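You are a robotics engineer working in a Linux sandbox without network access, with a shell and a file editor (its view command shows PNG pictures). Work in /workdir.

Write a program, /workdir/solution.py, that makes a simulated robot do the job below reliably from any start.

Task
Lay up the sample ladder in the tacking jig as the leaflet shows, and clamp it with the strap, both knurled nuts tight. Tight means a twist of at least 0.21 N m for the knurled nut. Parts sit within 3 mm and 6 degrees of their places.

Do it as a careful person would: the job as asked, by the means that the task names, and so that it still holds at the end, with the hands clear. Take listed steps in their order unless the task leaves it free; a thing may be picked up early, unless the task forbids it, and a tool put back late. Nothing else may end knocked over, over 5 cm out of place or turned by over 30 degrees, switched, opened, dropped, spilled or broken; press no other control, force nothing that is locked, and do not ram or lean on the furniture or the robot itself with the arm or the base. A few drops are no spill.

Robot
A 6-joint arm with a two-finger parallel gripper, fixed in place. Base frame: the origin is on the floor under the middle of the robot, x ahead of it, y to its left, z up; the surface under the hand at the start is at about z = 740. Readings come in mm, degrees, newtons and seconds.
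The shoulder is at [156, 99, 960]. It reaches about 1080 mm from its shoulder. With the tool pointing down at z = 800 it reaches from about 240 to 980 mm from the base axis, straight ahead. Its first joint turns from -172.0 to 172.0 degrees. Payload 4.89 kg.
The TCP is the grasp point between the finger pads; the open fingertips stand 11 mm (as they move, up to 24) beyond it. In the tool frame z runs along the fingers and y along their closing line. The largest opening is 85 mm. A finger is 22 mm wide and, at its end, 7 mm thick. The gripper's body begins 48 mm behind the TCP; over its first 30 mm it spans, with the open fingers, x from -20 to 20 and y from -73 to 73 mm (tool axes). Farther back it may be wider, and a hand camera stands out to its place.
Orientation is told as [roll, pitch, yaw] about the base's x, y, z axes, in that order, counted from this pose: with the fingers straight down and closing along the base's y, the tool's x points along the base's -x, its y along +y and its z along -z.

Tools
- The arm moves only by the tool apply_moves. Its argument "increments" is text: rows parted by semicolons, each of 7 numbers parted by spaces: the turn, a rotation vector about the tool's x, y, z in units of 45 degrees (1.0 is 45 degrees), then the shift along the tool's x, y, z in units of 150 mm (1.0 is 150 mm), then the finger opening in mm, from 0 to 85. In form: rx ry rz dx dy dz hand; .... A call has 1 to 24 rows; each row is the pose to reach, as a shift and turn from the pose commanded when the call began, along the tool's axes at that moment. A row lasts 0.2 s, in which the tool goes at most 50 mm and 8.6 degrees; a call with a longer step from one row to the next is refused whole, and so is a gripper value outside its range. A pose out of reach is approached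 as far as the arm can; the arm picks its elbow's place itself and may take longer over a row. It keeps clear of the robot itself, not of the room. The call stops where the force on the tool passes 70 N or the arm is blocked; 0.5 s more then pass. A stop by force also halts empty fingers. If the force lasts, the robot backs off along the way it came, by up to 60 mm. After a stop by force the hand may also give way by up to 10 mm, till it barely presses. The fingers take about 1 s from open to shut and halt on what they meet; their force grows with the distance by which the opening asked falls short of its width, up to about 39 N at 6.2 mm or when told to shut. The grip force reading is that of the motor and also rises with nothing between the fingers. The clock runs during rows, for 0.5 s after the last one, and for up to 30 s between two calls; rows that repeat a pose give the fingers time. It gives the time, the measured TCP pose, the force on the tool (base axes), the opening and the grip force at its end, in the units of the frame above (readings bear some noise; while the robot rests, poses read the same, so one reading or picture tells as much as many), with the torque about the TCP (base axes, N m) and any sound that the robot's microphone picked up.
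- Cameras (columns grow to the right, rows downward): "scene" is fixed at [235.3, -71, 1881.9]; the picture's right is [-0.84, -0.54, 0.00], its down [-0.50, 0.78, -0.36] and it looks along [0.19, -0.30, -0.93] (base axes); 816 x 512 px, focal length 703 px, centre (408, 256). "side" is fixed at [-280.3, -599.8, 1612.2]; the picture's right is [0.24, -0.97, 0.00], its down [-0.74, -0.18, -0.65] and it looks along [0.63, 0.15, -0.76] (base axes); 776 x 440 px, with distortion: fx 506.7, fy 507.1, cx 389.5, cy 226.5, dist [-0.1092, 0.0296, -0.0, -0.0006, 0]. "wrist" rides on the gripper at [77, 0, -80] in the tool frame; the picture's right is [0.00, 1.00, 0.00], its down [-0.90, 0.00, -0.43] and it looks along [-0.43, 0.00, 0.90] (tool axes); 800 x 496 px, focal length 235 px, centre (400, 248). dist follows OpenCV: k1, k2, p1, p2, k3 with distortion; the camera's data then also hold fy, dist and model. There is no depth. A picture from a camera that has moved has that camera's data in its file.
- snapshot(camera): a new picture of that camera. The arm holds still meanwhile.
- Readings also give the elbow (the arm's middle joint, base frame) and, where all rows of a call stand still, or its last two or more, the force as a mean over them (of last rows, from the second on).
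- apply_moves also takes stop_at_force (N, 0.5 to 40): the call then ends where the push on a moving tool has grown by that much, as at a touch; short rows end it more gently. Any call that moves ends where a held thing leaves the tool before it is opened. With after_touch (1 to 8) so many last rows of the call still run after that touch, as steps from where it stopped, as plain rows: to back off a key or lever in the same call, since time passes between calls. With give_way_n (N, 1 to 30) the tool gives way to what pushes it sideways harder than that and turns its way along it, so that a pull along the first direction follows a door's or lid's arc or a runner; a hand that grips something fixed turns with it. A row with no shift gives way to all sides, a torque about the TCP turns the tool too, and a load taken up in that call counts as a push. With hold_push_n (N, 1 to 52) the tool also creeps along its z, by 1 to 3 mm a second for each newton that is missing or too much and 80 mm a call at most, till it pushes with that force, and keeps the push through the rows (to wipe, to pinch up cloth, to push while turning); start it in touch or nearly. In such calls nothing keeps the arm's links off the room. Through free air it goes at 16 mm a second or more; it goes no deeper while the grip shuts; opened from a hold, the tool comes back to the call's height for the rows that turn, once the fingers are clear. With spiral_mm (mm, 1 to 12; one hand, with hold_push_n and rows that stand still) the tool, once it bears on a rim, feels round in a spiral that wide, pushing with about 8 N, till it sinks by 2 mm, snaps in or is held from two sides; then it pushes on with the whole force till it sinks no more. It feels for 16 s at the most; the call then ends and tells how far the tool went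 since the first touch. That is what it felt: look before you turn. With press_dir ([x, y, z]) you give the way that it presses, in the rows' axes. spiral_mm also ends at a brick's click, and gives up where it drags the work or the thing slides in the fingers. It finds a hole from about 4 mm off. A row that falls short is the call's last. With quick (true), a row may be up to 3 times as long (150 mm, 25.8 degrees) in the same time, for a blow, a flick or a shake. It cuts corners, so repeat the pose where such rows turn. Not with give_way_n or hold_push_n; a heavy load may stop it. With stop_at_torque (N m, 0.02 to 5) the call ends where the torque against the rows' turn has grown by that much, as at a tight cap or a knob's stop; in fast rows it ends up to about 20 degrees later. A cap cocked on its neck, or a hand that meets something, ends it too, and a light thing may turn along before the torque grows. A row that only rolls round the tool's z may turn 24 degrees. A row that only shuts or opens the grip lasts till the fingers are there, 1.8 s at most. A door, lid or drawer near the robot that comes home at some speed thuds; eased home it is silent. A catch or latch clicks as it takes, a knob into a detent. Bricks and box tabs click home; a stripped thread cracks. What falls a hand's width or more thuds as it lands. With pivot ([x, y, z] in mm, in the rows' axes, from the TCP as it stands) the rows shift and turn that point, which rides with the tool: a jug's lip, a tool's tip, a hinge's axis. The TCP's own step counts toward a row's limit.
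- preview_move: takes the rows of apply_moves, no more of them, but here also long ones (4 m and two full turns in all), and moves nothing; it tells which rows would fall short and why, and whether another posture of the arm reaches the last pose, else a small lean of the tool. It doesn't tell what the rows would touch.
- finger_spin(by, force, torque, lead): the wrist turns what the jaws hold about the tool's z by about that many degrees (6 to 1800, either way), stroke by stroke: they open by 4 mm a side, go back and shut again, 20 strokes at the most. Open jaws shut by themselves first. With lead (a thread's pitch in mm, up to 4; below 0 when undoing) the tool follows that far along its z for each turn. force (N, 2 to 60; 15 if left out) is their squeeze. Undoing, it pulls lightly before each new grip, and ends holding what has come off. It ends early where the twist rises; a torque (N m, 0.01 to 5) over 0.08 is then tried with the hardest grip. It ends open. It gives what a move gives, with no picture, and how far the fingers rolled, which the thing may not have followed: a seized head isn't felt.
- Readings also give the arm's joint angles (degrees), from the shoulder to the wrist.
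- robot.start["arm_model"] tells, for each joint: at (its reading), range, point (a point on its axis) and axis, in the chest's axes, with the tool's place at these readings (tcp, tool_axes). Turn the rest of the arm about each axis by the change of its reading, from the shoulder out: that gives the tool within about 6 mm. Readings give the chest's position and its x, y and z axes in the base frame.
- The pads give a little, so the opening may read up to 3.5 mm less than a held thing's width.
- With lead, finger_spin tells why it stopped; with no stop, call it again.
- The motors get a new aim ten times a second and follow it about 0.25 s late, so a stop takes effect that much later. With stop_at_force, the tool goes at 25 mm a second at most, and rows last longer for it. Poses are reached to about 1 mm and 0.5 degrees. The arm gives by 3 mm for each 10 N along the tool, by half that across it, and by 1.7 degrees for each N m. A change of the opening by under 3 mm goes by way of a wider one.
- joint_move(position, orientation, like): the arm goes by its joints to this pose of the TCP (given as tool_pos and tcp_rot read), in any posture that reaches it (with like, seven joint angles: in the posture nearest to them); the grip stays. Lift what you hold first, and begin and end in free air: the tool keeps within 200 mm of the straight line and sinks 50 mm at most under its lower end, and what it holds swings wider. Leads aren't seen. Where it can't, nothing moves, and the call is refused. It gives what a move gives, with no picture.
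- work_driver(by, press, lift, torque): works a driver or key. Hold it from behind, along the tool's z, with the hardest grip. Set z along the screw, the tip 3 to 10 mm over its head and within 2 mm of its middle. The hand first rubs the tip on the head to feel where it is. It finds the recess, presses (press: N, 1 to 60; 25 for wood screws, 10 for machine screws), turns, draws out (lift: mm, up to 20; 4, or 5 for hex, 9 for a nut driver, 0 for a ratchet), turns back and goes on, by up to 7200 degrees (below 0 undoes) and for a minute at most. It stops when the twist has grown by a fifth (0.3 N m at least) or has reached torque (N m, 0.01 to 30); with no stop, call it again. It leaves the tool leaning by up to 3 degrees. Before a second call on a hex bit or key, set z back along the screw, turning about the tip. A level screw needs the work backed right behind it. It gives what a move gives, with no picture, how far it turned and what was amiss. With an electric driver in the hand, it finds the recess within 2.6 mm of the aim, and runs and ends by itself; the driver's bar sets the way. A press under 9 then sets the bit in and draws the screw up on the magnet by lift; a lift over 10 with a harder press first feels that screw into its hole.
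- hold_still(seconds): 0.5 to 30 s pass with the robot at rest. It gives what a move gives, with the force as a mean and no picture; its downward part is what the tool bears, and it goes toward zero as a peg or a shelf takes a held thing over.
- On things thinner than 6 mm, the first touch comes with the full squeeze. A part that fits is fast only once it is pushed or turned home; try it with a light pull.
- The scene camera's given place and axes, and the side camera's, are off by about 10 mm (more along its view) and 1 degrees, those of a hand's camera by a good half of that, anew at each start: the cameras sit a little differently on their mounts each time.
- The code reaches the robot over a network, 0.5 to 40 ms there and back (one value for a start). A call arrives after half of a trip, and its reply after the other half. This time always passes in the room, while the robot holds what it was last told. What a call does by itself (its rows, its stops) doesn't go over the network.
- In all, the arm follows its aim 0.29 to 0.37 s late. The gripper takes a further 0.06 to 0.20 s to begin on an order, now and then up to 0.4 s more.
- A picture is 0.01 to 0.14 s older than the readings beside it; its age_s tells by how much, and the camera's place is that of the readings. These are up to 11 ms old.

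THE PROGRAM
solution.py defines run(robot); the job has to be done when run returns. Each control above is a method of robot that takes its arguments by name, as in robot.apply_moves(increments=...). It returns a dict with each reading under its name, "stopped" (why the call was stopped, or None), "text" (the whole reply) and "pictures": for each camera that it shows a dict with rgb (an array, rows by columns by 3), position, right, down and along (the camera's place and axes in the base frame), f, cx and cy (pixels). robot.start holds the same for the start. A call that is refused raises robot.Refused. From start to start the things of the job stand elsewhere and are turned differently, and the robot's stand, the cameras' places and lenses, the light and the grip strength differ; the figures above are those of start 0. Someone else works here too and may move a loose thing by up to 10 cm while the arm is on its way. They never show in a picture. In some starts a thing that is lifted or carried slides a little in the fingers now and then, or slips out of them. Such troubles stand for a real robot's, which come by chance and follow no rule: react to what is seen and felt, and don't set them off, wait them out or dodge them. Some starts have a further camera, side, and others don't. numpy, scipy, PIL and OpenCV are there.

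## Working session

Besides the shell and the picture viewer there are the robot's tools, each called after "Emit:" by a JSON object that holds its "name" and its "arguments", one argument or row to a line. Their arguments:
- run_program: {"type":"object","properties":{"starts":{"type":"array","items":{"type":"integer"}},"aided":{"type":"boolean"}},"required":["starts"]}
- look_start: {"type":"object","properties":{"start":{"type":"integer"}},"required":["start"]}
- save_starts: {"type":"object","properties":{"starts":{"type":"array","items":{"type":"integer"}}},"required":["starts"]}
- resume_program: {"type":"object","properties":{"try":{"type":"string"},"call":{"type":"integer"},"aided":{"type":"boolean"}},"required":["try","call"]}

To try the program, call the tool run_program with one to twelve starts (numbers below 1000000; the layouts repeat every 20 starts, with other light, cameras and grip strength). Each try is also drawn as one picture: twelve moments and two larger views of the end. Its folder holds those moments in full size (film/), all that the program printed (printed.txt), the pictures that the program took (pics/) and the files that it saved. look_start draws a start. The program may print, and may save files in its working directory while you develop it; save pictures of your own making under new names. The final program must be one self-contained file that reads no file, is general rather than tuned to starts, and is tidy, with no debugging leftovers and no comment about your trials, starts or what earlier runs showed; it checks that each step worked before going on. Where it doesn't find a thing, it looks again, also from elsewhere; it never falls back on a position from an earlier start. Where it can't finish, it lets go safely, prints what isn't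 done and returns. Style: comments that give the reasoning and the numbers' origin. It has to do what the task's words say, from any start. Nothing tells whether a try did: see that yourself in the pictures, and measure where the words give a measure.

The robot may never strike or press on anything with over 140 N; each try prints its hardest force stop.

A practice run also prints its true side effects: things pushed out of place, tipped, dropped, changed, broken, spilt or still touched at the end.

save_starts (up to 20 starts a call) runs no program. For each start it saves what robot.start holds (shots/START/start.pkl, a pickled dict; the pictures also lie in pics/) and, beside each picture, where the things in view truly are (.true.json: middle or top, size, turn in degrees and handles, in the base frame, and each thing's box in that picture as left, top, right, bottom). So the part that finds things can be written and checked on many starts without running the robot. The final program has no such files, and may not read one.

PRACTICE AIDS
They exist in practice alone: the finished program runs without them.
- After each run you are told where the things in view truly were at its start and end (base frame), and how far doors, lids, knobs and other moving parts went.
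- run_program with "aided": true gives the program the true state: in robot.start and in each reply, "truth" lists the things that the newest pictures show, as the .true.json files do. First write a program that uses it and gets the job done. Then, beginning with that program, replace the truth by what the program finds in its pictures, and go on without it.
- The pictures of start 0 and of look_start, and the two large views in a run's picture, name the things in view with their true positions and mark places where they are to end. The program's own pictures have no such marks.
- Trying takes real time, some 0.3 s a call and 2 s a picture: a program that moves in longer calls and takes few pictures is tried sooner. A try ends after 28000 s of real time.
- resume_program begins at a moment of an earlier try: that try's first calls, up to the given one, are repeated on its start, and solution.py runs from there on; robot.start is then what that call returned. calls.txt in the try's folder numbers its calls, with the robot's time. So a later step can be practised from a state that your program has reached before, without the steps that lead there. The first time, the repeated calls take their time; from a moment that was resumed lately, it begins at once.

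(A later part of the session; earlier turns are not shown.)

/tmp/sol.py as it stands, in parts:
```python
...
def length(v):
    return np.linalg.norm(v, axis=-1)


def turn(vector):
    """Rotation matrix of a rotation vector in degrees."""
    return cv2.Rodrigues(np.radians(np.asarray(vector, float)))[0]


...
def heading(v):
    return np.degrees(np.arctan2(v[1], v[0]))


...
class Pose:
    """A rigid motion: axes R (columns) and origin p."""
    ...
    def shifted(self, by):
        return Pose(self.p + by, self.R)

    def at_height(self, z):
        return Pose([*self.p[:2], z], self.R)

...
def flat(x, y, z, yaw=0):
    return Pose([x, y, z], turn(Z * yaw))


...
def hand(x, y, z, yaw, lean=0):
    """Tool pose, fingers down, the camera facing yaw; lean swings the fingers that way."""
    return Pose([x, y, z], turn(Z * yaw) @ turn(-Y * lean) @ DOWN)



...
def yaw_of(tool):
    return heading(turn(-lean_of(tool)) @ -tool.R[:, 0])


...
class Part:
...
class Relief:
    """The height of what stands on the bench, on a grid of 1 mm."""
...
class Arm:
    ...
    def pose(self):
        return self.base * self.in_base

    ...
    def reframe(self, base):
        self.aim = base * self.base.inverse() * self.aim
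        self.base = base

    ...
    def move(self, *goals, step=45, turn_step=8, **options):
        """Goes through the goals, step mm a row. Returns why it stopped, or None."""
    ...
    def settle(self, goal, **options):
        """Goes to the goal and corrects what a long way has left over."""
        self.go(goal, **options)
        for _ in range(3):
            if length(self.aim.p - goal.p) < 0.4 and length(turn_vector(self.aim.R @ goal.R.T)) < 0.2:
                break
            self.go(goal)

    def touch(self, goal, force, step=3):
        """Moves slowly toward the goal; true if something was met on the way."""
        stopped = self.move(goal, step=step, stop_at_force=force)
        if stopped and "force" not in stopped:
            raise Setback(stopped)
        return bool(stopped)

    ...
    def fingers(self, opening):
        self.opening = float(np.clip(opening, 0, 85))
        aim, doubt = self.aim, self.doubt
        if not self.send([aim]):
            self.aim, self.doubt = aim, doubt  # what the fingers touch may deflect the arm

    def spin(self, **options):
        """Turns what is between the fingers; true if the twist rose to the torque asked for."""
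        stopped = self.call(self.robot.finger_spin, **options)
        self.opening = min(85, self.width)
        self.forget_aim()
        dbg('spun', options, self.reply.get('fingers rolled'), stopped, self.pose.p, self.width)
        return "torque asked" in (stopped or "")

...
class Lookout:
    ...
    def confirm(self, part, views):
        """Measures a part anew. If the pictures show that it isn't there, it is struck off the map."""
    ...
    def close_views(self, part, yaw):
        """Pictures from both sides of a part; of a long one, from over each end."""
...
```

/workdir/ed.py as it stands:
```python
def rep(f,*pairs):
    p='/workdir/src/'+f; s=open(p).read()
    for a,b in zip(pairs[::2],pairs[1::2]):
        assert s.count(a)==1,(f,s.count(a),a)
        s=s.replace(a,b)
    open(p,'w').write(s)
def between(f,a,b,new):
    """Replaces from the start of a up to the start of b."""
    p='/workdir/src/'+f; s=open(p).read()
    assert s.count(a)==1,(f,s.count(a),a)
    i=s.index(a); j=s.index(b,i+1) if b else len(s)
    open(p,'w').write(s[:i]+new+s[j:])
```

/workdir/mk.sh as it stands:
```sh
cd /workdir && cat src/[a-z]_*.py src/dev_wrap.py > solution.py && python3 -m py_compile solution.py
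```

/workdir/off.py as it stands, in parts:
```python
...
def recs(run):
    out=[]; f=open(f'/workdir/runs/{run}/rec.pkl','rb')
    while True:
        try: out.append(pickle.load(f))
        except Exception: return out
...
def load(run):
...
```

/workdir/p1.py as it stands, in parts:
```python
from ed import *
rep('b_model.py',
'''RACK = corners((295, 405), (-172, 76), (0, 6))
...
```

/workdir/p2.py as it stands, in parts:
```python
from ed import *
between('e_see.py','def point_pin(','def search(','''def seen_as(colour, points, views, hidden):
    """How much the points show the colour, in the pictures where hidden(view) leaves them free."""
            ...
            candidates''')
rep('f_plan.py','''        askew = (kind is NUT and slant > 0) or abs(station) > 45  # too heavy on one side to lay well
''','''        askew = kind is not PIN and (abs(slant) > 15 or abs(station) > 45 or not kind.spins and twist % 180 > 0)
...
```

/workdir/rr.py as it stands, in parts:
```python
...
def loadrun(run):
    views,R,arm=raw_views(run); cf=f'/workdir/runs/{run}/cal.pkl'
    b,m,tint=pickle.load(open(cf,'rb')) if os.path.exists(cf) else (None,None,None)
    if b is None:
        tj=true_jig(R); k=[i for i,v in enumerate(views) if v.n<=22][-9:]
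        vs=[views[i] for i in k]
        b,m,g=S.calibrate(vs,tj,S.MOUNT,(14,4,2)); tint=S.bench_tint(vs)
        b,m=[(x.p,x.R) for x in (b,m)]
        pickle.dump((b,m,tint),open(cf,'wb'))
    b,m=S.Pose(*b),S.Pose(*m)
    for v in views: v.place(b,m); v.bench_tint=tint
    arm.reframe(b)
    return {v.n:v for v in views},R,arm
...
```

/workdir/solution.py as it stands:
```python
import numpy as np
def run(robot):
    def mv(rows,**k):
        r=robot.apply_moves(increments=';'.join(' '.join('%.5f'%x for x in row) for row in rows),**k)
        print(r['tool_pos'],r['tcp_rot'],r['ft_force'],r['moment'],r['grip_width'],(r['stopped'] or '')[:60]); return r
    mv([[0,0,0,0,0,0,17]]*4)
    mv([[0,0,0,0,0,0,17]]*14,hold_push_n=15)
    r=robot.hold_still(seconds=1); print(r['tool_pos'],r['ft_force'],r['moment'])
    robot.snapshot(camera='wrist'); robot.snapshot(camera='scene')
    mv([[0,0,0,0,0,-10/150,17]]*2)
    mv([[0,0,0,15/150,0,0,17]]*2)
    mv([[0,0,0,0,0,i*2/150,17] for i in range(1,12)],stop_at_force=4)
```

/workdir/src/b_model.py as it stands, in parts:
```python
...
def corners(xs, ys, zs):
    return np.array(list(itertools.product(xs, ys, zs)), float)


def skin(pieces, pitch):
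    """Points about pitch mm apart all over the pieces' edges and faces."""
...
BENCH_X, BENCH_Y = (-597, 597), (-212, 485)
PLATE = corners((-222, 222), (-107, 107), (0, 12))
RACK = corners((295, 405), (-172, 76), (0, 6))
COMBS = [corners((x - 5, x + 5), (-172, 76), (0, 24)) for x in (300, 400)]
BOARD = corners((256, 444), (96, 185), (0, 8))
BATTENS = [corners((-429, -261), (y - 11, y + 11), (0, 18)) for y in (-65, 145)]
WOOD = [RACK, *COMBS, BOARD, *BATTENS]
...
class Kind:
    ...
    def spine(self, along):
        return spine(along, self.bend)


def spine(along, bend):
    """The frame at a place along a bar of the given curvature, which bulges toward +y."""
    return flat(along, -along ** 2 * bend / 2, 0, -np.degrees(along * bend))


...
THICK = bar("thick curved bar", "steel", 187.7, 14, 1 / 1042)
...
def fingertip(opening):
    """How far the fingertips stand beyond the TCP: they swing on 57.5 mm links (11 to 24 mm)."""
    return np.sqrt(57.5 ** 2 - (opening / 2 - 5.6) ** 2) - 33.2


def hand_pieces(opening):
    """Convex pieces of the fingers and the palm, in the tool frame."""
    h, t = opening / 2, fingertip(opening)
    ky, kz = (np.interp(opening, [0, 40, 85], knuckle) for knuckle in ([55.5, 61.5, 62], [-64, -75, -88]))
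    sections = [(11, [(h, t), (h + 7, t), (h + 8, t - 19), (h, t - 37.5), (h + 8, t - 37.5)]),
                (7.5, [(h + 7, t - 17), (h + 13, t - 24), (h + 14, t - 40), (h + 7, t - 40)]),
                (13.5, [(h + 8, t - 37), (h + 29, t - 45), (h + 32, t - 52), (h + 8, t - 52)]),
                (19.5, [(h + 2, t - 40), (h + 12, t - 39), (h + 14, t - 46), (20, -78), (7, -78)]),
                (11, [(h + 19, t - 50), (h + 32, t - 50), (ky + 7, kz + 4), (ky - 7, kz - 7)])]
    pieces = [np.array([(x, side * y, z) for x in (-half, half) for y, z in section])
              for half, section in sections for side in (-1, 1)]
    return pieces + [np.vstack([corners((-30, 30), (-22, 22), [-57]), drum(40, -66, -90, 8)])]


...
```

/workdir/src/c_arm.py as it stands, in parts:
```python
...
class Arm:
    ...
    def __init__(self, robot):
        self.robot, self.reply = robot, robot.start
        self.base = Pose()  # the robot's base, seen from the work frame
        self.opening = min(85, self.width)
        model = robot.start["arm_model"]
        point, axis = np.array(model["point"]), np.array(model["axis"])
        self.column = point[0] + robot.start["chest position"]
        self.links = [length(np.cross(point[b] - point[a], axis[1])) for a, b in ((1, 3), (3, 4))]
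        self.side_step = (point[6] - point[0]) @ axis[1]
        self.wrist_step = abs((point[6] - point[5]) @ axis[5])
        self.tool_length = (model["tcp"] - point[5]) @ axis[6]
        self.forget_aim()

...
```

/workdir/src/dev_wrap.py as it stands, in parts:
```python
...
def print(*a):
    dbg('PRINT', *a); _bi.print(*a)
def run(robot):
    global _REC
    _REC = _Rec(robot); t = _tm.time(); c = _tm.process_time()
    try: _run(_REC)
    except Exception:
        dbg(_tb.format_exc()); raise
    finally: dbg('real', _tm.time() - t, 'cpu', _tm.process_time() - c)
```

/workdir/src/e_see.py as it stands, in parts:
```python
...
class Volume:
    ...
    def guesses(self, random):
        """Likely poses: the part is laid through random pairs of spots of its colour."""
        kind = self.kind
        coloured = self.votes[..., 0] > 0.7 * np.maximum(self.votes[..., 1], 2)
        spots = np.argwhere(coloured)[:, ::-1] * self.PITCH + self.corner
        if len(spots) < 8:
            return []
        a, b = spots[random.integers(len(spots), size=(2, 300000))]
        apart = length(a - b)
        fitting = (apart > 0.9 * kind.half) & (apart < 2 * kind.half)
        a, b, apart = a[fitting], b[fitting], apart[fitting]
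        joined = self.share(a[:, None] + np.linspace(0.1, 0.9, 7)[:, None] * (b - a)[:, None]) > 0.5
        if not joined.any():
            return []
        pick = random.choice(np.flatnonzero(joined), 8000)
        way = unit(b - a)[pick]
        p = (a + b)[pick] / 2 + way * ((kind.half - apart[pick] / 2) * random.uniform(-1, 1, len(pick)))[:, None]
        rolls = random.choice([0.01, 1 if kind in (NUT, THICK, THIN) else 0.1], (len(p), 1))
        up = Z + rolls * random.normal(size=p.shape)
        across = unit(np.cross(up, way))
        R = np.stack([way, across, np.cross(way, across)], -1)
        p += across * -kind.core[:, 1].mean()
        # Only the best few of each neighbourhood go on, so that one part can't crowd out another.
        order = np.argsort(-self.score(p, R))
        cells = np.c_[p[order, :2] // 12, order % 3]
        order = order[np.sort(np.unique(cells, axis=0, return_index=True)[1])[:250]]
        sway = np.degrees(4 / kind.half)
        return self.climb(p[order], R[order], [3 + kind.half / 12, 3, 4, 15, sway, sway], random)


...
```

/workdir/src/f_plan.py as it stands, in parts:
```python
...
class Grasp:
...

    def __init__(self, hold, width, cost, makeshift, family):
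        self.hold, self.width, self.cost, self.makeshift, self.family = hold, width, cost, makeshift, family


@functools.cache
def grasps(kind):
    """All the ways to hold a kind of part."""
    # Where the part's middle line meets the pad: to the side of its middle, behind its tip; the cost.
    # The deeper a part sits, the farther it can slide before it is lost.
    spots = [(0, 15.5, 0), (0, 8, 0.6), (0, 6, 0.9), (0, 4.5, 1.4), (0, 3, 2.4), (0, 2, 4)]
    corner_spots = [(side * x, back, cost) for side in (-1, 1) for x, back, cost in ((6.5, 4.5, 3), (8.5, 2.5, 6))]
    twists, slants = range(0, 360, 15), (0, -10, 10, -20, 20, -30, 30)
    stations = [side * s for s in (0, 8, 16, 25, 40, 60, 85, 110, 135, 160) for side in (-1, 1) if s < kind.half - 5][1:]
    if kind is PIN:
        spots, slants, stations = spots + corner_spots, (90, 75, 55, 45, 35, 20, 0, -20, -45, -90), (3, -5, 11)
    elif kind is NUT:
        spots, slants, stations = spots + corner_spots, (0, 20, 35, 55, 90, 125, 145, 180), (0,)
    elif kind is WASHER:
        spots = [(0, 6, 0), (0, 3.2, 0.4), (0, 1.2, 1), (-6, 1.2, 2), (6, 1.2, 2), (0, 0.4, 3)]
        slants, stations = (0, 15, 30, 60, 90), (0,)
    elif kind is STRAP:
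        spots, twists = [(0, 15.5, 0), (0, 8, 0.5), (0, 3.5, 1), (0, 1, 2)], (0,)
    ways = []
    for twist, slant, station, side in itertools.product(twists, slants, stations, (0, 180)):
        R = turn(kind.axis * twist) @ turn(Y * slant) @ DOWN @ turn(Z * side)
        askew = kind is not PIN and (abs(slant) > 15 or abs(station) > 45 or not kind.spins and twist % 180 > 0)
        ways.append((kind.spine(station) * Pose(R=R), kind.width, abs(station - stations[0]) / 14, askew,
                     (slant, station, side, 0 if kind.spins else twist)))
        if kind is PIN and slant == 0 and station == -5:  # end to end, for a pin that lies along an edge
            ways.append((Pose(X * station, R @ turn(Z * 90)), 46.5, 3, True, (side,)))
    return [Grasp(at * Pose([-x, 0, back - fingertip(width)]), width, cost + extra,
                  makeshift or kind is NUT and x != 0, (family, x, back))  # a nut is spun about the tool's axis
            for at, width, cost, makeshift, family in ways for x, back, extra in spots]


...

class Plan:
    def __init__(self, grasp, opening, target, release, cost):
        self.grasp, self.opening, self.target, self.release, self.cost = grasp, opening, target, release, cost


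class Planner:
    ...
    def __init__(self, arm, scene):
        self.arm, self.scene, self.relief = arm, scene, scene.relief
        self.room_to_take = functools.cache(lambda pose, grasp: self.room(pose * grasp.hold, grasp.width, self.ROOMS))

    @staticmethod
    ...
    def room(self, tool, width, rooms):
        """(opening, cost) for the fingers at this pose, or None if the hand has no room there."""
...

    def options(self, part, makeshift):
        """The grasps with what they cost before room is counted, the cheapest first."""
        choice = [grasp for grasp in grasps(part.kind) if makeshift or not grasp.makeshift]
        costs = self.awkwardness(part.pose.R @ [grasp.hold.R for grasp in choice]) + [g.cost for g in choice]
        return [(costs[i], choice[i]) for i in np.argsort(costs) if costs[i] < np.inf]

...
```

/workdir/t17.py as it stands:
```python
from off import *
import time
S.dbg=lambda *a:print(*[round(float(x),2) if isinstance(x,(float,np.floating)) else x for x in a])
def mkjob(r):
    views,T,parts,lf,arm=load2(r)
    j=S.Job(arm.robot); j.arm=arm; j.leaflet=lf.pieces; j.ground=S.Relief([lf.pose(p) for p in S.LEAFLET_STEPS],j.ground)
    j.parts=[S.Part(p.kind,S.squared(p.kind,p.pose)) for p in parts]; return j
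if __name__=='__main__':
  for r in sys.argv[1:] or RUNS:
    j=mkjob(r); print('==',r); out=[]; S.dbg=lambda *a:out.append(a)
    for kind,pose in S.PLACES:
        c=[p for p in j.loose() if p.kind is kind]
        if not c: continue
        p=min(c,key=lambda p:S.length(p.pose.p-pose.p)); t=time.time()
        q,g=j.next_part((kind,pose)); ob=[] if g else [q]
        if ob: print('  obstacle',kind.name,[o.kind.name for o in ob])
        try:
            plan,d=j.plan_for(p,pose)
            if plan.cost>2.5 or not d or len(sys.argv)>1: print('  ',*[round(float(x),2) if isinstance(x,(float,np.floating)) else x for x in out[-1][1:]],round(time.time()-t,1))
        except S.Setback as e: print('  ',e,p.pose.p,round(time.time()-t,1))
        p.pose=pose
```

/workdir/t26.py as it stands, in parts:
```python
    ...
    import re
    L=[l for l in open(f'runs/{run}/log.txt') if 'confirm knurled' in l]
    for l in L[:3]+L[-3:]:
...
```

```bash
cd /workdir && cat > mkx.py <<'EOF'
"""Builds a dev solution.py for resume_program: python3 mkx.py RUN script.py  (script defines exp(job))."""
import sys,re
from rr import *
run,script=sys.argv[1:3]
if not os.path.exists(f'runs/{run}/cal.pkl'): loadrun(run)
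b,m,tint=pickle.load(open(f'runs/{run}/cal.pkl','rb')); R=recs(run)
l=[l for l in open(f'runs/{run}/log.txt') if ' leaflet ' in l][0]
lf=[float(x) for x in re.sub(r'[\[\]]',' ',l).split()[2:]]
model=json.loads(json.dumps(R[0][2]['arm_model'],default=lambda a:a.tolist()))
src=''.join(open(f).read() for f in sorted(glob.glob('src/[a-z]_*.py')))
src+='\n'+open(script).read()+f'''
def run(robot):
    robot.start = dict(robot.start, arm_model={model})
    job = Job(robot)
    job.arm.reframe(Pose({b[0].tolist()}, {b[1].tolist()})); job.mount = Pose({m[0].tolist()}, {m[1].tolist()}); job.tint = {tint}
    leaflet = Part(LEAFLET, flat(*{lf})); job.leaflet = leaflet.pieces
    job.ground = Relief([leaflet.pose(piece) for piece in LEAFLET_STEPS], job.ground)
    np.set_printoptions(suppress=True, precision=1)
    exp(job)
'''+open('src/dev_wrap.py').read()
open('solution.py','w').write(src)
EOF
cat > x1.py <<'EOF'
def exp(job):
    arm = job.arm
    arm.go(arm.aim.at_height(110)); arm.fingers(0)
    def probe(name, x, y, yaw, way, heights):
        arm.go(arm.aim.at_height(110), hand(x, y, 110, yaw)); out = []
        for h in heights:
            start = hand(x, y, 24 + h, yaw); arm.settle(start.at_height(arm.aim.p[2])); arm.go(start, step=20)
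            met = arm.touch(start.shifted(25 * np.array(way)), 2.5, step=1.5)
            out.append((h, round(float(arm.pose.p @ np.abs(way)), 1), int(met))); arm.go(start)
        print(name, out)
    probe('batten y=-76, closing line', -310, -102, 0, Y, (15, 13, 11, 8, 5, 2))
    probe('batten y=-76, width', -310, -102, 90, Y, (15, 10, 2))
    probe('plate y=-107, closing line', -200, -133, 0, Y, (9, 7, 5, 2))
    probe('plate y=-107, width', -200, -133, 90, Y, (9, 2))
    probe('strap x=-392, closing line', -360, 30, 90, -X, (25, 14, 10, 6, 2))
    arm.go(arm.aim.at_height(110))
EOF
python3 mkx.py 009_start6 x1.py
```

```text
(no output)
```

Emit:
{"name": "resume_program", "arguments": {
  "try": "009_start6",
  "call": 257
}}

```text
start 6: the program ran to its end; ended at 572 s after 94 calls; force stops 0; side effects: none; picture: runs/011_start6/film.png
truly, at the start (base frame, mm): thick curved bar middle [758.0, -83.0, 765.0], turned -45.0 degrees; thin curved bar middle [656.0, -121.0, 746.0], turned 132.0 degrees; long end bar middle [172.0, -479.0, 764.0], turned -135.0 degrees; short cross bar middle [126.0, -437.0, 764.0], turned -135.0 degrees; short cross bar middle [153.0, -455.0, 764.0], turned -135.0 degrees; short cross bar middle [194.0, -501.0, 764.0], turned -135.0 degrees; short cross bar middle [214.0, -525.0, 764.0], turned -135.0 degrees; short cross bar middle [255.0, -571.0, 764.0], turned -135.0 degrees; short cross bar middle [282.0, -588.0, 764.0], turned -135.0 degrees; long end bar middle [236.0, -546.0, 764.0], turned -135.0 degrees; stop pin middle [589.0, -438.0, 763.0], turned 116.0 degrees; stop pin middle [256.0, -321.0, 763.0], turned -57.0 degrees; stop pin middle [416.0, -601.0, 771.0], turned 86.0 degrees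; stop pin middle [455.0, -712.0, 748.0], turned -61.0 degrees; hold-down strap middle [798.0, -43.0, 763.0], turned -45.0 degrees; clamp washer middle [370.0, -579.0, 759.0], turned -135.0 degrees
truly, at the end (base frame, mm): thick curved bar middle [523.0, -341.0, 771.0], turned -135.0 degrees; thin curved bar middle [656.0, -121.0, 746.0], turned 132.0 degrees; long end bar middle [172.0, -479.0, 764.0], turned -135.0 degrees; short cross bar middle [126.0, -437.0, 764.0], turned -135.0 degrees; short cross bar middle [153.0, -455.0, 764.0], turned -135.0 degrees; short cross bar middle [194.0, -501.0, 764.0], turned -135.0 degrees; short cross bar middle [214.0, -525.0, 764.0], turned -135.0 degrees; short cross bar middle [255.0, -571.0, 764.0], turned -135.0 degrees; short cross bar middle [282.0, -588.0, 764.0], turned -135.0 degrees; long end bar middle [236.0, -546.0, 764.0], turned -135.0 degrees; stop pin middle [574.0, -136.0, 776.0], turned 116.0 degrees; stop pin middle [656.0, -193.0, 776.0], turned -57.0 degrees; stop pin middle [320.0, -390.0, 776.0], turned 86.0 degrees; stop pin middle [377.0, -472.0, 776.0], turned -28.0 degrees; hold-down strap middle [803.0, -39.0, 763.0], turned -45.0 degrees; clamp washer middle [370.0, -579.0, 759.0], turned -135.0 degrees
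batten y=-76, closing line [(15, -83.1, 1), (13, -83.1, 1), (11, -88.0, 1), (8, -89.0, 1), (5, -89.6, 1), (2, -89.8, 1)]
batten y=-76, width [(15, -88.1, 1), (10, -88.2, 1), (2, -88.2, 1)]
plate y=-107, closing line [(9, -116.3, 1), (7, -116.1, 1), (5, -121.3, 1), (2, -121.7, 1)]
plate y=-107, width [(9, -121.2, 1), (2, -121.2, 1)]
strap x=-392, closing line [(25, -383.2, 1), (14, -384.4, 0), (10, -385.0, 0), (6, -384.0, 0), (2, -385.1, 0)]
```

```bash
cd /workdir && python3 - <<'EOF'
s=open('x1.py').read()
s=s[:s.index("    probe('batten y")]+'''    probe('batten 45', -310, -102, 45, Y, (15, 10, 2))
    probe('plate x=222', 247, -60, 90, -X, (9,))
    probe('comb x=295', 270, -80, 90, X, (21, 16, 8, 2))
    probe('comb x=405', 430, -80, 90, -X, (16, 2))
    probe('rack y=-172', 350, -197, 0, Y, (3,))
    probe('board y=185', 350, 210, 0, -Y, (5,))
    probe('board x=256', 231, 150, 90, X, (5,))
    probe('stud x=199', 226, 0, 90, -X, (64, 50, 42, 36))
    probe('stud x=199', 240, 0, 90, -X, (30, 26,))
    probe('stud x=199', 252, 0, 90, -X, (22, 18, 14, 8, 2))
    arm.go(arm.aim.at_height(110))
'''
open('x1.py','w').write(s)
EOF
python3 mkx.py 009_start6 x1.py
```

```text
(no output)
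```

Emit:
{"name": "resume_program", "arguments": {
  "try": "009_start6",
  "call": 257
}}

```text
start 6: the program ran to its end; ended at 605 s after 116 calls; force stops 0; side effects: none; picture: runs/012_start6/film.png
truly, at the start (base frame, mm): thick curved bar middle [758.0, -83.0, 765.0], turned -45.0 degrees; thin curved bar middle [656.0, -121.0, 746.0], turned 132.0 degrees; long end bar middle [172.0, -479.0, 764.0], turned -135.0 degrees; short cross bar middle [126.0, -437.0, 764.0], turned -135.0 degrees; short cross bar middle [153.0, -455.0, 764.0], turned -135.0 degrees; short cross bar middle [194.0, -501.0, 764.0], turned -135.0 degrees; short cross bar middle [214.0, -525.0, 764.0], turned -135.0 degrees; short cross bar middle [255.0, -571.0, 764.0], turned -135.0 degrees; short cross bar middle [282.0, -588.0, 764.0], turned -135.0 degrees; long end bar middle [236.0, -546.0, 764.0], turned -135.0 degrees; stop pin middle [589.0, -438.0, 763.0], turned 116.0 degrees; stop pin middle [256.0, -321.0, 763.0], turned -57.0 degrees; stop pin middle [416.0, -601.0, 771.0], turned 86.0 degrees; stop pin middle [455.0, -712.0, 748.0], turned -61.0 degrees; hold-down strap middle [798.0, -43.0, 763.0], turned -45.0 degrees; clamp washer middle [370.0, -579.0, 759.0], turned -135.0 degrees
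truly, at the end (base frame, mm): thick curved bar middle [523.0, -341.0, 771.0], turned -135.0 degrees; thin curved bar middle [656.0, -121.0, 746.0], turned 132.0 degrees; long end bar middle [162.0, -493.0, 767.0], turned -132.0 degrees; short cross bar middle [126.0, -437.0, 764.0], turned -135.0 degrees; short cross bar middle [153.0, -455.0, 764.0], turned -135.0 degrees; short cross bar middle [195.0, -500.0, 764.0], turned -135.0 degrees; short cross bar middle [214.0, -525.0, 764.0], turned -135.0 degrees; short cross bar middle [255.0, -571.0, 764.0], turned -135.0 degrees; short cross bar middle [282.0, -588.0, 764.0], turned -135.0 degrees; long end bar middle [232.0, -550.0, 764.0], turned -135.0 degrees; stop pin middle [574.0, -136.0, 776.0], turned 116.0 degrees; stop pin middle [656.0, -193.0, 776.0], turned -57.0 degrees; stop pin middle [320.0, -390.0, 776.0], turned 86.0 degrees; stop pin middle [377.0, -472.0, 776.0], turned -28.0 degrees; hold-down strap middle [798.0, -43.0, 763.0], turned -45.0 degrees; clamp washer middle [370.0, -579.0, 759.0], turned -135.0 degrees
batten 45 [(15, -89.0, 1), (10, -89.7, 1), (2, -90.9, 1)]
plate x=222 [(9, 231.0, 1)]
comb x=295 [(21, 289.0, 1), (16, 283.4, 1), (8, 282.6, 1), (2, 282.4, 1)]
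comb x=405 [(16, 427.5, 1), (2, 433.5, 1)]
rack y=-172 [(3, -178.7, 1)]
board y=185 [(5, 191.5, 1)]
board x=256 [(5, 249.0, 1)]
stud x=199 [(64, 205.1, 1), (50, 211.4, 1), (42, 211.3, 1), (36, 211.7, 1)]
stud x=199 [(30, 214.8, 0), (26, 217.4, 1)]
stud x=199 [(22, 227.4, 0), (18, 229.1, 1), (14, 229.2, 1), (8, 238.5, 1), (2, 243.4, 1)]
```

```bash
cd /workdir && python3 - <<'EOF'
from ed import *
rep('b_model.py',
'PLATE = corners((-222, 222), (-107, 107), (0, 12))','PLATE = corners((-225, 225), (-110, 110), (0, 12))',
'BOARD = corners((256, 444), (96, 185), (0, 8))','BOARD = corners((255, 445), (95, 185), (0, 8))',
'corners((-429, -261), (y - 11, y + 11), (0, 18))','corners((-430, -260), (y - 12, y + 12), (0, 18))',
'''    sections = [(11, [(h, t), (h + 7, t), (h + 8, t - 19), (h, t - 37.5), (h + 8, t - 37.5)]),
                (7.5, [(h + 7, t - 17), (h + 13, t - 24), (h + 14, t - 40), (h + 7, t - 40)]),
''','''    sections = [(11, [(h, t), (h + 7, t), (h, t - 37.5), (h + 7, t - 37.5)]),
                (7, [(h, t - 5.5), (h + 11, t - 5.5), (h + 13, t - 14), (h + 13, t - 40), (h, t - 40)]),
''')
between('f_plan.py','@functools.cache\ndef finger_skin','class Plan:','''@functools.cache
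def finger_skin(width, gap):
    """Points of the space that the fingers' last 20 mm sweep as they close, and of the rest of the hand."""
    shut, apart = hand_pieces(width), hand_pieces(min(85, width + 2 * gap))
    ends, rest = skin([np.vstack(pair) for pair in zip(shut[:4], apart)], 2), skin(apart, 7)
    return ends[ends[:, 2] > fingertip(width) - 20], rest[rest[:, 2] < fingertip(width) - 16]


''')
rep('f_plan.py',
'''        self.room_to_take = functools.cache(lambda pose, grasp: self.room(pose * grasp.hold, grasp.width, self.ROOMS))
''','''        self.rooms = {}
''',
'''    def options(self, part, makeshift):
''','''    def room_to_take(self, pose, grasp):
        if (pose, grasp) not in self.rooms:
            self.rooms[pose, grasp] = self.room(pose * grasp.hold, grasp.width, self.ROOMS)
        return self.rooms[pose, grasp]

    def options(self, part, makeshift):
''')
rep('e_see.py','fitting = (apart > 0.9 * kind.half) & (apart < 2 * kind.half)','fitting = np.flatnonzero((apart > 0.9 * kind.half) & (apart < 2 * kind.half))[:60000]')
rep('dev_wrap.py',"'cpu', _tm.process_time() - c)","'cpu', _tm.process_time() - c, 'MB', __import__('resource').getrusage(0).ru_maxrss // 1024)")
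EOF
cat > x2.py <<'EOF'
def exp(job):
    arm = job.arm
    bar = Part(THICK, flat(-342, 40, 25, -90)); job.parts = [bar]
    job.confirm(bar, job.close_views(bar, 90))
    for station, back in ((25, 8), (40, 8), (40, 3), (60, 8), (85, 8), (110, 8)):
        at = bar.pose * THICK.spine(station)
        g = hand(*(at.p + Z * (24.2 - back)), 90 + heading(at.R[:, 1])); arm.opening = 28
        arm.go(g.at_height(90)); arm.settle(g, step=15); arm.fingers(0); out = []
        for up in (5, 15, 25):
            s = arm.move(g.shifted(up * Z), step=5); r = job.robot.hold_still(seconds=2)
            out.append((up, r['ft_force'][2], round(float(length(r['moment'][:2])), 2), r['grip_width'], s and s[:40]))
        print(station, back, out)
        arm.move(g, step=4); arm.fingers(28); arm.go(g.at_height(90))
EOF
grep -m1 "found thick" runs/009_start3/log.txt; python3 mkx.py 009_start3 x2.py
```

```text
56 found thick curved bar [array([-355.5,   40. ,   25. ])] missing 0
```

Emit:
{"name": "resume_program", "arguments": {
  "try": "009_start3",
  "call": 30
}}

```text
start 3: the program ran to its end; ended at 164 s after 80 calls; force stops 0; side effects: none; picture: runs/013_start3/film.png
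truly, at the start (base frame, mm): thick curved bar middle [759.0, -153.0, 765.0], turned -45.0 degrees; thin curved bar middle [498.0, -370.0, 758.0], turned 45.0 degrees; long end bar middle [172.0, -549.0, 764.0], turned -135.0 degrees; short cross bar middle [126.0, -508.0, 764.0], turned -135.0 degrees; short cross bar middle [146.0, -532.0, 764.0], turned -135.0 degrees; short cross bar middle [194.0, -571.0, 764.0], turned -135.0 degrees; short cross bar middle [214.0, -595.0, 764.0], turned -135.0 degrees; short cross bar middle [256.0, -641.0, 764.0], turned -135.0 degrees; short cross bar middle [282.0, -659.0, 764.0], turned -135.0 degrees; long end bar middle [236.0, -617.0, 764.0], turned -135.0 degrees; stop pin middle [188.0, -775.0, 763.0], turned 3.0 degrees; stop pin middle [289.0, -518.0, 753.0], turned -78.0 degrees; stop pin middle [234.0, -815.0, 763.0], turned -129.0 degrees; stop pin middle [514.0, -599.0, 763.0], turned -138.0 degrees; hold-down strap middle [798.0, -114.0, 763.0], turned -45.0 degrees; clamp washer middle [370.0, -650.0, 759.0], turned -135.0 degrees
truly, at the end (base frame, mm): thick curved bar middle [742.0, -170.0, 765.0], turned -56.0 degrees; thin curved bar middle [498.0, -370.0, 758.0], turned 45.0 degrees; long end bar middle [172.0, -549.0, 764.0], turned -135.0 degrees; short cross bar middle [126.0, -508.0, 764.0], turned -135.0 degrees; short cross bar middle [146.0, -532.0, 764.0], turned -135.0 degrees; short cross bar middle [194.0, -571.0, 764.0], turned -135.0 degrees; short cross bar middle [214.0, -595.0, 764.0], turned -135.0 degrees; short cross bar middle [256.0, -641.0, 764.0], turned -135.0 degrees; short cross bar middle [282.0, -659.0, 764.0], turned -135.0 degrees; long end bar middle [236.0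, -617.0, 764.0], turned -135.0 degrees; stop pin middle [188.0, -775.0, 763.0], turned 3.0 degrees; stop pin middle [289.0, -518.0, 753.0], turned -78.0 degrees; stop pin middle [234.0, -815.0, 763.0], turned -129.0 degrees; stop pin middle [514.0, -599.0, 763.0], turned -138.0 degrees; hold-down strap middle [798.0, -114.0, 763.0], turned -45.0 degrees; clamp washer middle [370.0, -650.0, 759.0], turned -135.0 degrees
25 8 [(5, -5.0, 0.13, 13.9, None), (15, -4.6, 0.17, 13.9, None), (25, -4.3, 0.13, 13.9, None)]
40 8 [(5, -4.6, 0.19, 14.1, None), (15, -4.1, 0.19, 14.1, None), (25, -4.5, 0.2, 14.1, None)]
40 3 [(5, -4.4, 0.2, 14.1, None), (15, -3.9, 0.21, 14.1, None), (25, -4.7, 0.21, 14.1, None)]
60 8 [(5, -3.7, 0.08, 14.0, None), (15, -3.3, 0.05, 14.0, None), (25, -3.7, 0.08, 14.5, None)]
85 8 [(5, -3.5, 0.22, 14.1, None), (15, -3.8, 0.22, 14.1, None), (25, -4.5, 0.21, 14.1, None)]
110 8 [(5, -3.3, 0.18, 14.2, None), (15, -3.4, 0.12, 14.2, None), (25, -3.5, 0.22, 14.2, None)]
```

```bash
cd /workdir && python3 - <<'EOF'
from ed import *
rep('f_plan.py',
'''            self.rooms[pose, grasp] = self.room(pose * grasp.hold, grasp.width, self.ROOMS)
''','''            # The hand comes straight down, so if it leans sideways, the lower finger needs more room to pass.
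            tool = pose * grasp.hold
            passing = (grasp.depth + 5) * np.tan(np.arcsin(abs(tool.R[2, 1])))
            self.rooms[pose, grasp] = self.room(tool, grasp.width, [r for r in self.ROOMS if r[0] > passing + 1])
''',
'''    def __init__(self, hold, width, cost, makeshift, family):
        self.hold, self.width, self.cost, self.makeshift, self.family = hold, width, cost, makeshift, family
''','''    def __init__(self, hold, width, depth, cost, makeshift, family):
        self.hold, self.width, self.depth = hold, width, depth
        self.cost, self.makeshift, self.family = cost, makeshift, family
''',
'width, cost + extra,\n','width, back, cost + extra,\n',
'''    stations = [side * s for s in (0, 8, 16, 25, 40, 60, 85, 110, 135, 160) for side in (-1, 1) if s < kind.half - 5][1:]
''','''    # A weak grip lets a bar swing at 0.22 N m; these weigh 7.9, 4.5 and 3 N.
    farthest = {STRAP: 24, THICK: 42, THIN: 62}.get(kind, kind.half - 5)
    stations = [side * s for s in (0, 8, 16, 24, 40, 50, 60, 70, 85) for side in (-1, 1) if s <= farthest][1:]
''')
EOF
python3 t17.py 2>&1 | grep -v -E "stop pin .* True 3|knurled nut .* False [67]" | cut -c1-170 | tail -50
```

```text
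== 005_start23
   stop pin [238.1 -34.1  15.2] True 8.77 ((45, -5, 180, 0), 0, 6) 28 28 [-197.1   45.3   41.5] [(-3, 20), (75, 45)] 1.6
   thin curved bar [-9.7  0.9 18. ] True 5.6 ((0, 0, 180, 0), 0, 4.5) 30 17.0 [  0. -36.  32.] [(0, 0), (-180, 0)] 0.6
== 005_start26
   stop pin [307.6 271.1   8.8] False 14.41 ((0, 3, 0, 0), 0, 6) 34 28 [288.  240.    7.8] [(163, 0), (180, 0)] 3.5
   there is no room to grip the thin curved bar [-239.1   -6.6    6. ] 3.6
== 006_start1
   stop pin [357.8 373.8  28.1] True 7.2 ((55, 3, 0, 0), 0, 15.5) 34 28 [197.1  45.3  41.5] [(90, 35), (165, 35)] 1.9
   thin curved bar [-448.   -33.2    6. ] True 5.7 ((0, 0, 180, 0), 0, 4.5) 24 17.0 [  0. -36.  32.] [(92, 0), (-180, 0)] 0.2
== 006_start2
   thin curved bar [-229.4  -19.2   18.6] True 8.16 ((0, 0, 0, 0), 0, 4.5) 24 17.0 [  0. -36.  32.] [(106, 12), (0, 0)] 0.6
== 006_start3
   stop pin [238.1 -34.1  15.3] True 8.77 ((45, -5, 180, 0), 0, 6) 28 28 [-197.1   45.3   41.5] [(-4, 20), (75, 45)] 1.4
   thin curved bar [-9.6  0.2 18. ] True 5.6 ((0, 0, 0, 0), 0, 4.5) 30 17.0 [  0. -36.  32.] [(180, 0), (0, 0)] 0.2
== 006_start5
   stop pin [426.4 329.8  27.3] True 7.2 ((55, 3, 0, 0), 0, 15.5) 34 28 [197.1  45.3  41.5] [(90, 35), (165, 35)] 1.8
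   thin curved bar [-253.9  -11.5    7.7] False 16.19 ((0, 0, 180, 45), 0, 4.5) 24 24 [-264.   72.   24.] [(98, 4), (90, 45)] 2.3
== 006_start7
   thick curved bar [-448.6   18.2    7. ] True 7.7 ((10, 0, 180, 0), 0, 4.5) 26 19.0 [ 0. 64. 31.] [(88, 10), (-180, 10)] 2.5
   thin curved bar [-304.    40.9   24. ] True 3.9 ((0, 0, 0, 0), 0, 15.5) 30 17.0 [  0. -36.  32.] [(90, 0), (0, 0)] 0.1
== 006_start8
   stop pin [421.2 287.4  27.7] True 6.0 ((75, 3, 0, 0), -6.5, 4.5) 34 28 [197.1  45.3  41.5] [(75, 15), (75, 15)] 0.5
   thin curved bar [-182.3  -77.3   18.6] False 19.64 ((-10, -8, 0, 315), 0, 3) 24 24 [-300.  -12.   24.] [(131, 11), (125, 46)] 3.5
== 006_start9
   thin curved bar [-213.9   37.1   18. ] False 10.34 ((0, -40, 180, 0), 0, 4.5) 20 24 [-264.   72.   24.] [(96, 0), (92, 0)] 0.9
== 006_start12
   thin curved bar [-304.    40.3   24. ] True 3.9 ((0, 0, 0, 0), 0, 15.5) 30 17.0 [  0. -36.  32.] [(90, 0), (0, 0)] 0.1
== 006_start16
   thin curved bar [-274.3   23.8   13. ] False 15.5 ((0, 0, 0, 30), 0, 6) 24 24 [-276.   72.   24.] [(77, 18), (90, 30)] 2.7
== 006_start17
   thin curved bar [-215.   -31.3   18.8] False 21.43 ((0, 40, 0, 315), 0, 4.5) 20 24 [-300.  -12.   24.] [(113, 8), (118, 45)] 3.0
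== 006_start18
   stop pin [394.9 347.8  28.4] True 7.2 ((55, 3, 0, 0), 0, 15.5) 34 28 [197.1  45.3  41.5] [(90, 35), (165, 35)] 1.8
   thin curved bar [-138.   118.3   18.6] True 11.07 ((0, 0, 0, 0), 0, 2) 24 17.0 [  0. -36.  32.] [(169, 13), (0, 0)] 1.7
== 006_start19
   there is no room to grip the thin curved bar [-145.3  121.5    6. ] 3.2
```

```bash
cd /workdir && cat > x3.py <<'EOF'
def exp(job):
    arm = job.arm
    arm.opening = 44; arm.go(arm.aim.at_height(115))
    def twist(tag):
        arm.fingers(0); r0 = job.robot.hold_still(seconds=1); out = [r0['moment'][2], r0['gripper_force'], r0['grip_width']]
        a = arm.aim
        for k in (1, 2, 3):
            s = arm.move(arm.aim * Pose(R=turn(Z * 4)), turn_step=1, stop_at_torque=0.5); out.append((arm.reply['moment'][2], round(yaw_of(arm.pose) - yaw_of(a), 1).item(), s and s[:40]))
        out.append(job.robot.hold_still(seconds=1)['moment'][2])
        arm.fingers(44); print(tag, out)
    for x in (195, -195, 195, -195):
        over = hand(x, 0, 115, 90); arm.settle(over); arm.settle(over.at_height(89), step=10)
        for force, torque in ((60, 0.25), (30, 0.25), (15, 0.25)):
            t = arm.reply['time_s']; f = arm.spin(by=100, lead=PITCH, torque=torque, force=force)
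            print(x, force, torque, f, arm.reply['fingers rolled'], round(arm.reply['time_s'] - t))
            arm.settle(over.at_height(89))
        twist(x)
        arm.go(arm.aim.at_height(115))
EOF
python3 mkx.py 009_start3 x3.py
```

```text
(no output)
```

Emit:
{"name": "resume_program", "arguments": {
  "try": "009_start3",
  "call": 607
}}

```text
start 3: the program ran to its end; ended at 1618 s after 80 calls; force stops 0; side effects: none; picture: runs/014_start3/film.png
truly, at the start (base frame, mm): thick curved bar middle [759.0, -153.0, 765.0], turned -45.0 degrees; thin curved bar middle [498.0, -370.0, 758.0], turned 45.0 degrees; long end bar middle [172.0, -549.0, 764.0], turned -135.0 degrees; short cross bar middle [126.0, -508.0, 764.0], turned -135.0 degrees; short cross bar middle [146.0, -532.0, 764.0], turned -135.0 degrees; short cross bar middle [194.0, -571.0, 764.0], turned -135.0 degrees; short cross bar middle [214.0, -595.0, 764.0], turned -135.0 degrees; short cross bar middle [256.0, -641.0, 764.0], turned -135.0 degrees; short cross bar middle [282.0, -659.0, 764.0], turned -135.0 degrees; long end bar middle [236.0, -617.0, 764.0], turned -135.0 degrees; stop pin middle [188.0, -775.0, 763.0], turned 3.0 degrees; stop pin middle [289.0, -518.0, 753.0], turned -78.0 degrees; stop pin middle [234.0, -815.0, 763.0], turned -129.0 degrees; stop pin middle [514.0, -599.0, 763.0], turned -138.0 degrees; hold-down strap middle [798.0, -114.0, 763.0], turned -45.0 degrees; clamp washer middle [370.0, -650.0, 759.0], turned -135.0 degrees
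truly, at the end (base frame, mm): thick curved bar middle [523.0, -411.0, 771.0], turned -135.0 degrees; thin curved bar middle [454.0, -341.0, 772.0], turned -135.0 degrees; long end bar middle [379.0, -480.0, 782.0], turned -54.0 degrees; short cross bar middle [413.0, -453.0, 782.0], turned -51.0 degrees; short cross bar middle [447.0, -426.0, 782.0], turned 131.0 degrees; short cross bar middle [479.0, -396.0, 782.0], turned 134.0 degrees; short cross bar middle [539.0, -333.0, 782.0], turned -41.0 degrees; short cross bar middle [509.0, -364.0, 782.0], turned -44.0 degrees; short cross bar middle [567.0, -300.0, 782.0], turned 141.0 degrees; long end bar middle [593.0, -264.0, 782.0], turned 144.0 degrees; stop pin middle [320.0, -460.0, 776.0], turned 4.0 degrees; stop pin middle [656.0, -264.0, 776.0], turned -27.0 degrees; stop pin middle [377.0, -542.0, 776.0], turned -129.0 degrees; stop pin middle [573.0, -206.0, 776.0], turned -138.0 degrees; hold-down strap middle [484.0, -371.0, 790.0], turned -135.0 degrees; clamp washer middle [622.0, -233.0, 797.0], turned -135.0 degrees
195 60 0.25 False 100.0 9
195 30 0.25 False 100.0 9
195 15 0.25 False 100.0 9
195 [0.12, 26.3, 29.3, (0.25, -3.6, None), (0.2, -7.7, None), (0.06, -11.9, None), -0.01]
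-195 60 0.25 True 0.0 13
-195 30 0.25 True 0.0 13
-195 15 0.25 True 1.0 12
-195 [-0.09, 25.9, 29.1, (0.18, -3.4, None), (0.32, -7.3, None), (0.23, -11.2, None), 0.19]
195 60 0.25 False 100.0 9
195 30 0.25 True 55.0 16
195 15 0.25 False 100.0 9
195 [0.24, 26.1, 29.1, (0.27, -3.3, None), (0.21, -7.5, None), (0.14, -11.8, None), 0.09]
-195 60 0.25 True 0.0 14
-195 30 0.25 True 0.0 12
-195 15 0.25 True 1.0 12
-195 [-0.16, 25.6, 29.5, (0.17, -3.8, None), (0.28, -7.6, None), (0.3, -11.7, None), 0.13]
```

```bash
cd /workdir && cat > x3.py <<'EOF'
def exp(job):
    arm = job.arm
    arm.opening = 44; arm.go(arm.aim.at_height(115))
    def twist(T):
        zero = job.robot.hold_still(seconds=1)['moment'][2]
        arm.fingers(0); start = job.robot.hold_still(seconds=0.5)['moment'][2] - zero
        a = arm.aim
        s = arm.move(arm.aim * Pose(R=turn(Z * 48)), turn_step=2.5, stop_at_torque=max(0.06, T - start))
        out = (zero, round(start, 2), arm.reply['moment'][2], round(yaw_of(a) - yaw_of(arm.pose)), int(bool(s)))
        arm.fingers(44); job.s = s or job.s; return out
    job.s = None
    for x in (195, -195):
        arm.settle(hand(x, 0, 115, 90))
        for T in (0.27, 0.33):
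            out = []
            for yaw in range(90, 120, 6):
                arm.settle(hand(x, 0, 89, yaw), step=10); out.append(twist(T))
            print(x, T, out)
        arm.go(arm.aim.at_height(115))
    print(job.s)
    arm.settle(hand(-195, 0, 89, 90), step=10)
    arm.spin(by=-200, lead=-PITCH, force=60, torque=1); print(arm.reply['fingers rolled'], arm.reply['stopped']); out = []
    arm.fingers(44)
    for k in range(8):
        arm.settle(hand(-195, 0, 89, 100), step=10); out.append(twist(0.27))
    print(out)
EOF
python3 mkx.py 009_start3 x3.py
```

```text
(no output)
```

Emit:
{"name": "resume_program", "arguments": {
  "try": "009_start3",
  "call": 607
}}

```text
start 3: the program ran to its end; ended at 1709 s after 206 calls; force stops 0; side effects: none; picture: runs/015_start3/film.png
truly, at the start (base frame, mm): thick curved bar middle [759.0, -153.0, 765.0], turned -45.0 degrees; thin curved bar middle [498.0, -370.0, 758.0], turned 45.0 degrees; long end bar middle [172.0, -549.0, 764.0], turned -135.0 degrees; short cross bar middle [126.0, -508.0, 764.0], turned -135.0 degrees; short cross bar middle [146.0, -532.0, 764.0], turned -135.0 degrees; short cross bar middle [194.0, -571.0, 764.0], turned -135.0 degrees; short cross bar middle [214.0, -595.0, 764.0], turned -135.0 degrees; short cross bar middle [256.0, -641.0, 764.0], turned -135.0 degrees; short cross bar middle [282.0, -659.0, 764.0], turned -135.0 degrees; long end bar middle [236.0, -617.0, 764.0], turned -135.0 degrees; stop pin middle [188.0, -775.0, 763.0], turned 3.0 degrees; stop pin middle [289.0, -518.0, 753.0], turned -78.0 degrees; stop pin middle [234.0, -815.0, 763.0], turned -129.0 degrees; stop pin middle [514.0, -599.0, 763.0], turned -138.0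 degrees; hold-down strap middle [798.0, -114.0, 763.0], turned -45.0 degrees; clamp washer middle [370.0, -650.0, 759.0], turned -135.0 degrees
truly, at the end (base frame, mm): thick curved bar middle [523.0, -411.0, 771.0], turned -135.0 degrees; thin curved bar middle [454.0, -341.0, 772.0], turned -135.0 degrees; long end bar middle [379.0, -480.0, 782.0], turned -54.0 degrees; short cross bar middle [413.0, -453.0, 782.0], turned -51.0 degrees; short cross bar middle [447.0, -426.0, 782.0], turned 131.0 degrees; short cross bar middle [479.0, -396.0, 782.0], turned 134.0 degrees; short cross bar middle [539.0, -333.0, 782.0], turned -41.0 degrees; short cross bar middle [509.0, -365.0, 782.0], turned -44.0 degrees; short cross bar middle [567.0, -300.0, 782.0], turned 141.0 degrees; long end bar middle [593.0, -264.0, 782.0], turned 144.0 degrees; stop pin middle [320.0, -460.0, 776.0], turned 4.0 degrees; stop pin middle [656.0, -264.0, 776.0], turned -27.0 degrees; stop pin middle [377.0, -542.0, 776.0], turned -129.0 degrees; stop pin middle [573.0, -206.0, 776.0], turned -138.0 degrees; hold-down strap middle [484.0, -371.0, 790.0], turned -135.0 degrees; clamp washer middle [623.0, -233.0, 797.0], turned -135.0 degrees
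195 0.27 [(-0.02, 0.22, -0.06, 0, 1), (0.0, 0.02, -0.11, 2, 1), (-0.02, -0.04, -0.03, 9, 1), (-0.02, 0.0, -0.16, 14, 1), (-0.01, 0.05, -0.1, 21, 1)]
195 0.33 [(-0.02, 0.21, -0.02, 0, 1), (0.0, -0.15, 0.21, 48, 0), (0.0, -0.06, 0.25, 48, 0), (0.02, -0.01, 0.0, 16, 1), (0.02, -0.04, 0.0, 48, 0)]
-195 0.27 [(0.0, 0.03, 0.03, 1, 1), (0.04, -0.11, 0.15, 47, 0), (-0.01, 0.0, -0.16, 12, 1), (0.01, 0.05, -0.15, 19, 1), (0.03, 0.04, -0.05, 26, 1)]
-195 0.33 [(-0.03, -0.03, -0.08, 2, 1), (0.01, -0.02, -0.05, 9, 1), (0.03, -0.01, 0.31, 47, 0), (0.02, 0.04, -0.01, 22, 1), (0.0, 0.15, 0.03, 0, 1)]
stopped in row 2: the torque grew by the amount asked; the commanded pose is now the measured one
-200.0 None
[(-0.03, 0.04, 0.07, 48, 0), (0.0, 0.02, 0.13, 48, 0), (-0.03, 0.06, 0.07, 48, 0), (0.01, 0.09, 0.09, 21, 1), (0.0, -0.03, -0.03, 48, 1), (-0.01, 0.03, -0.2, 17, 1), (0.01, -0.02, -0.2, 19, 1), (0.03, -0.05, -0.06, 25, 1)]
```

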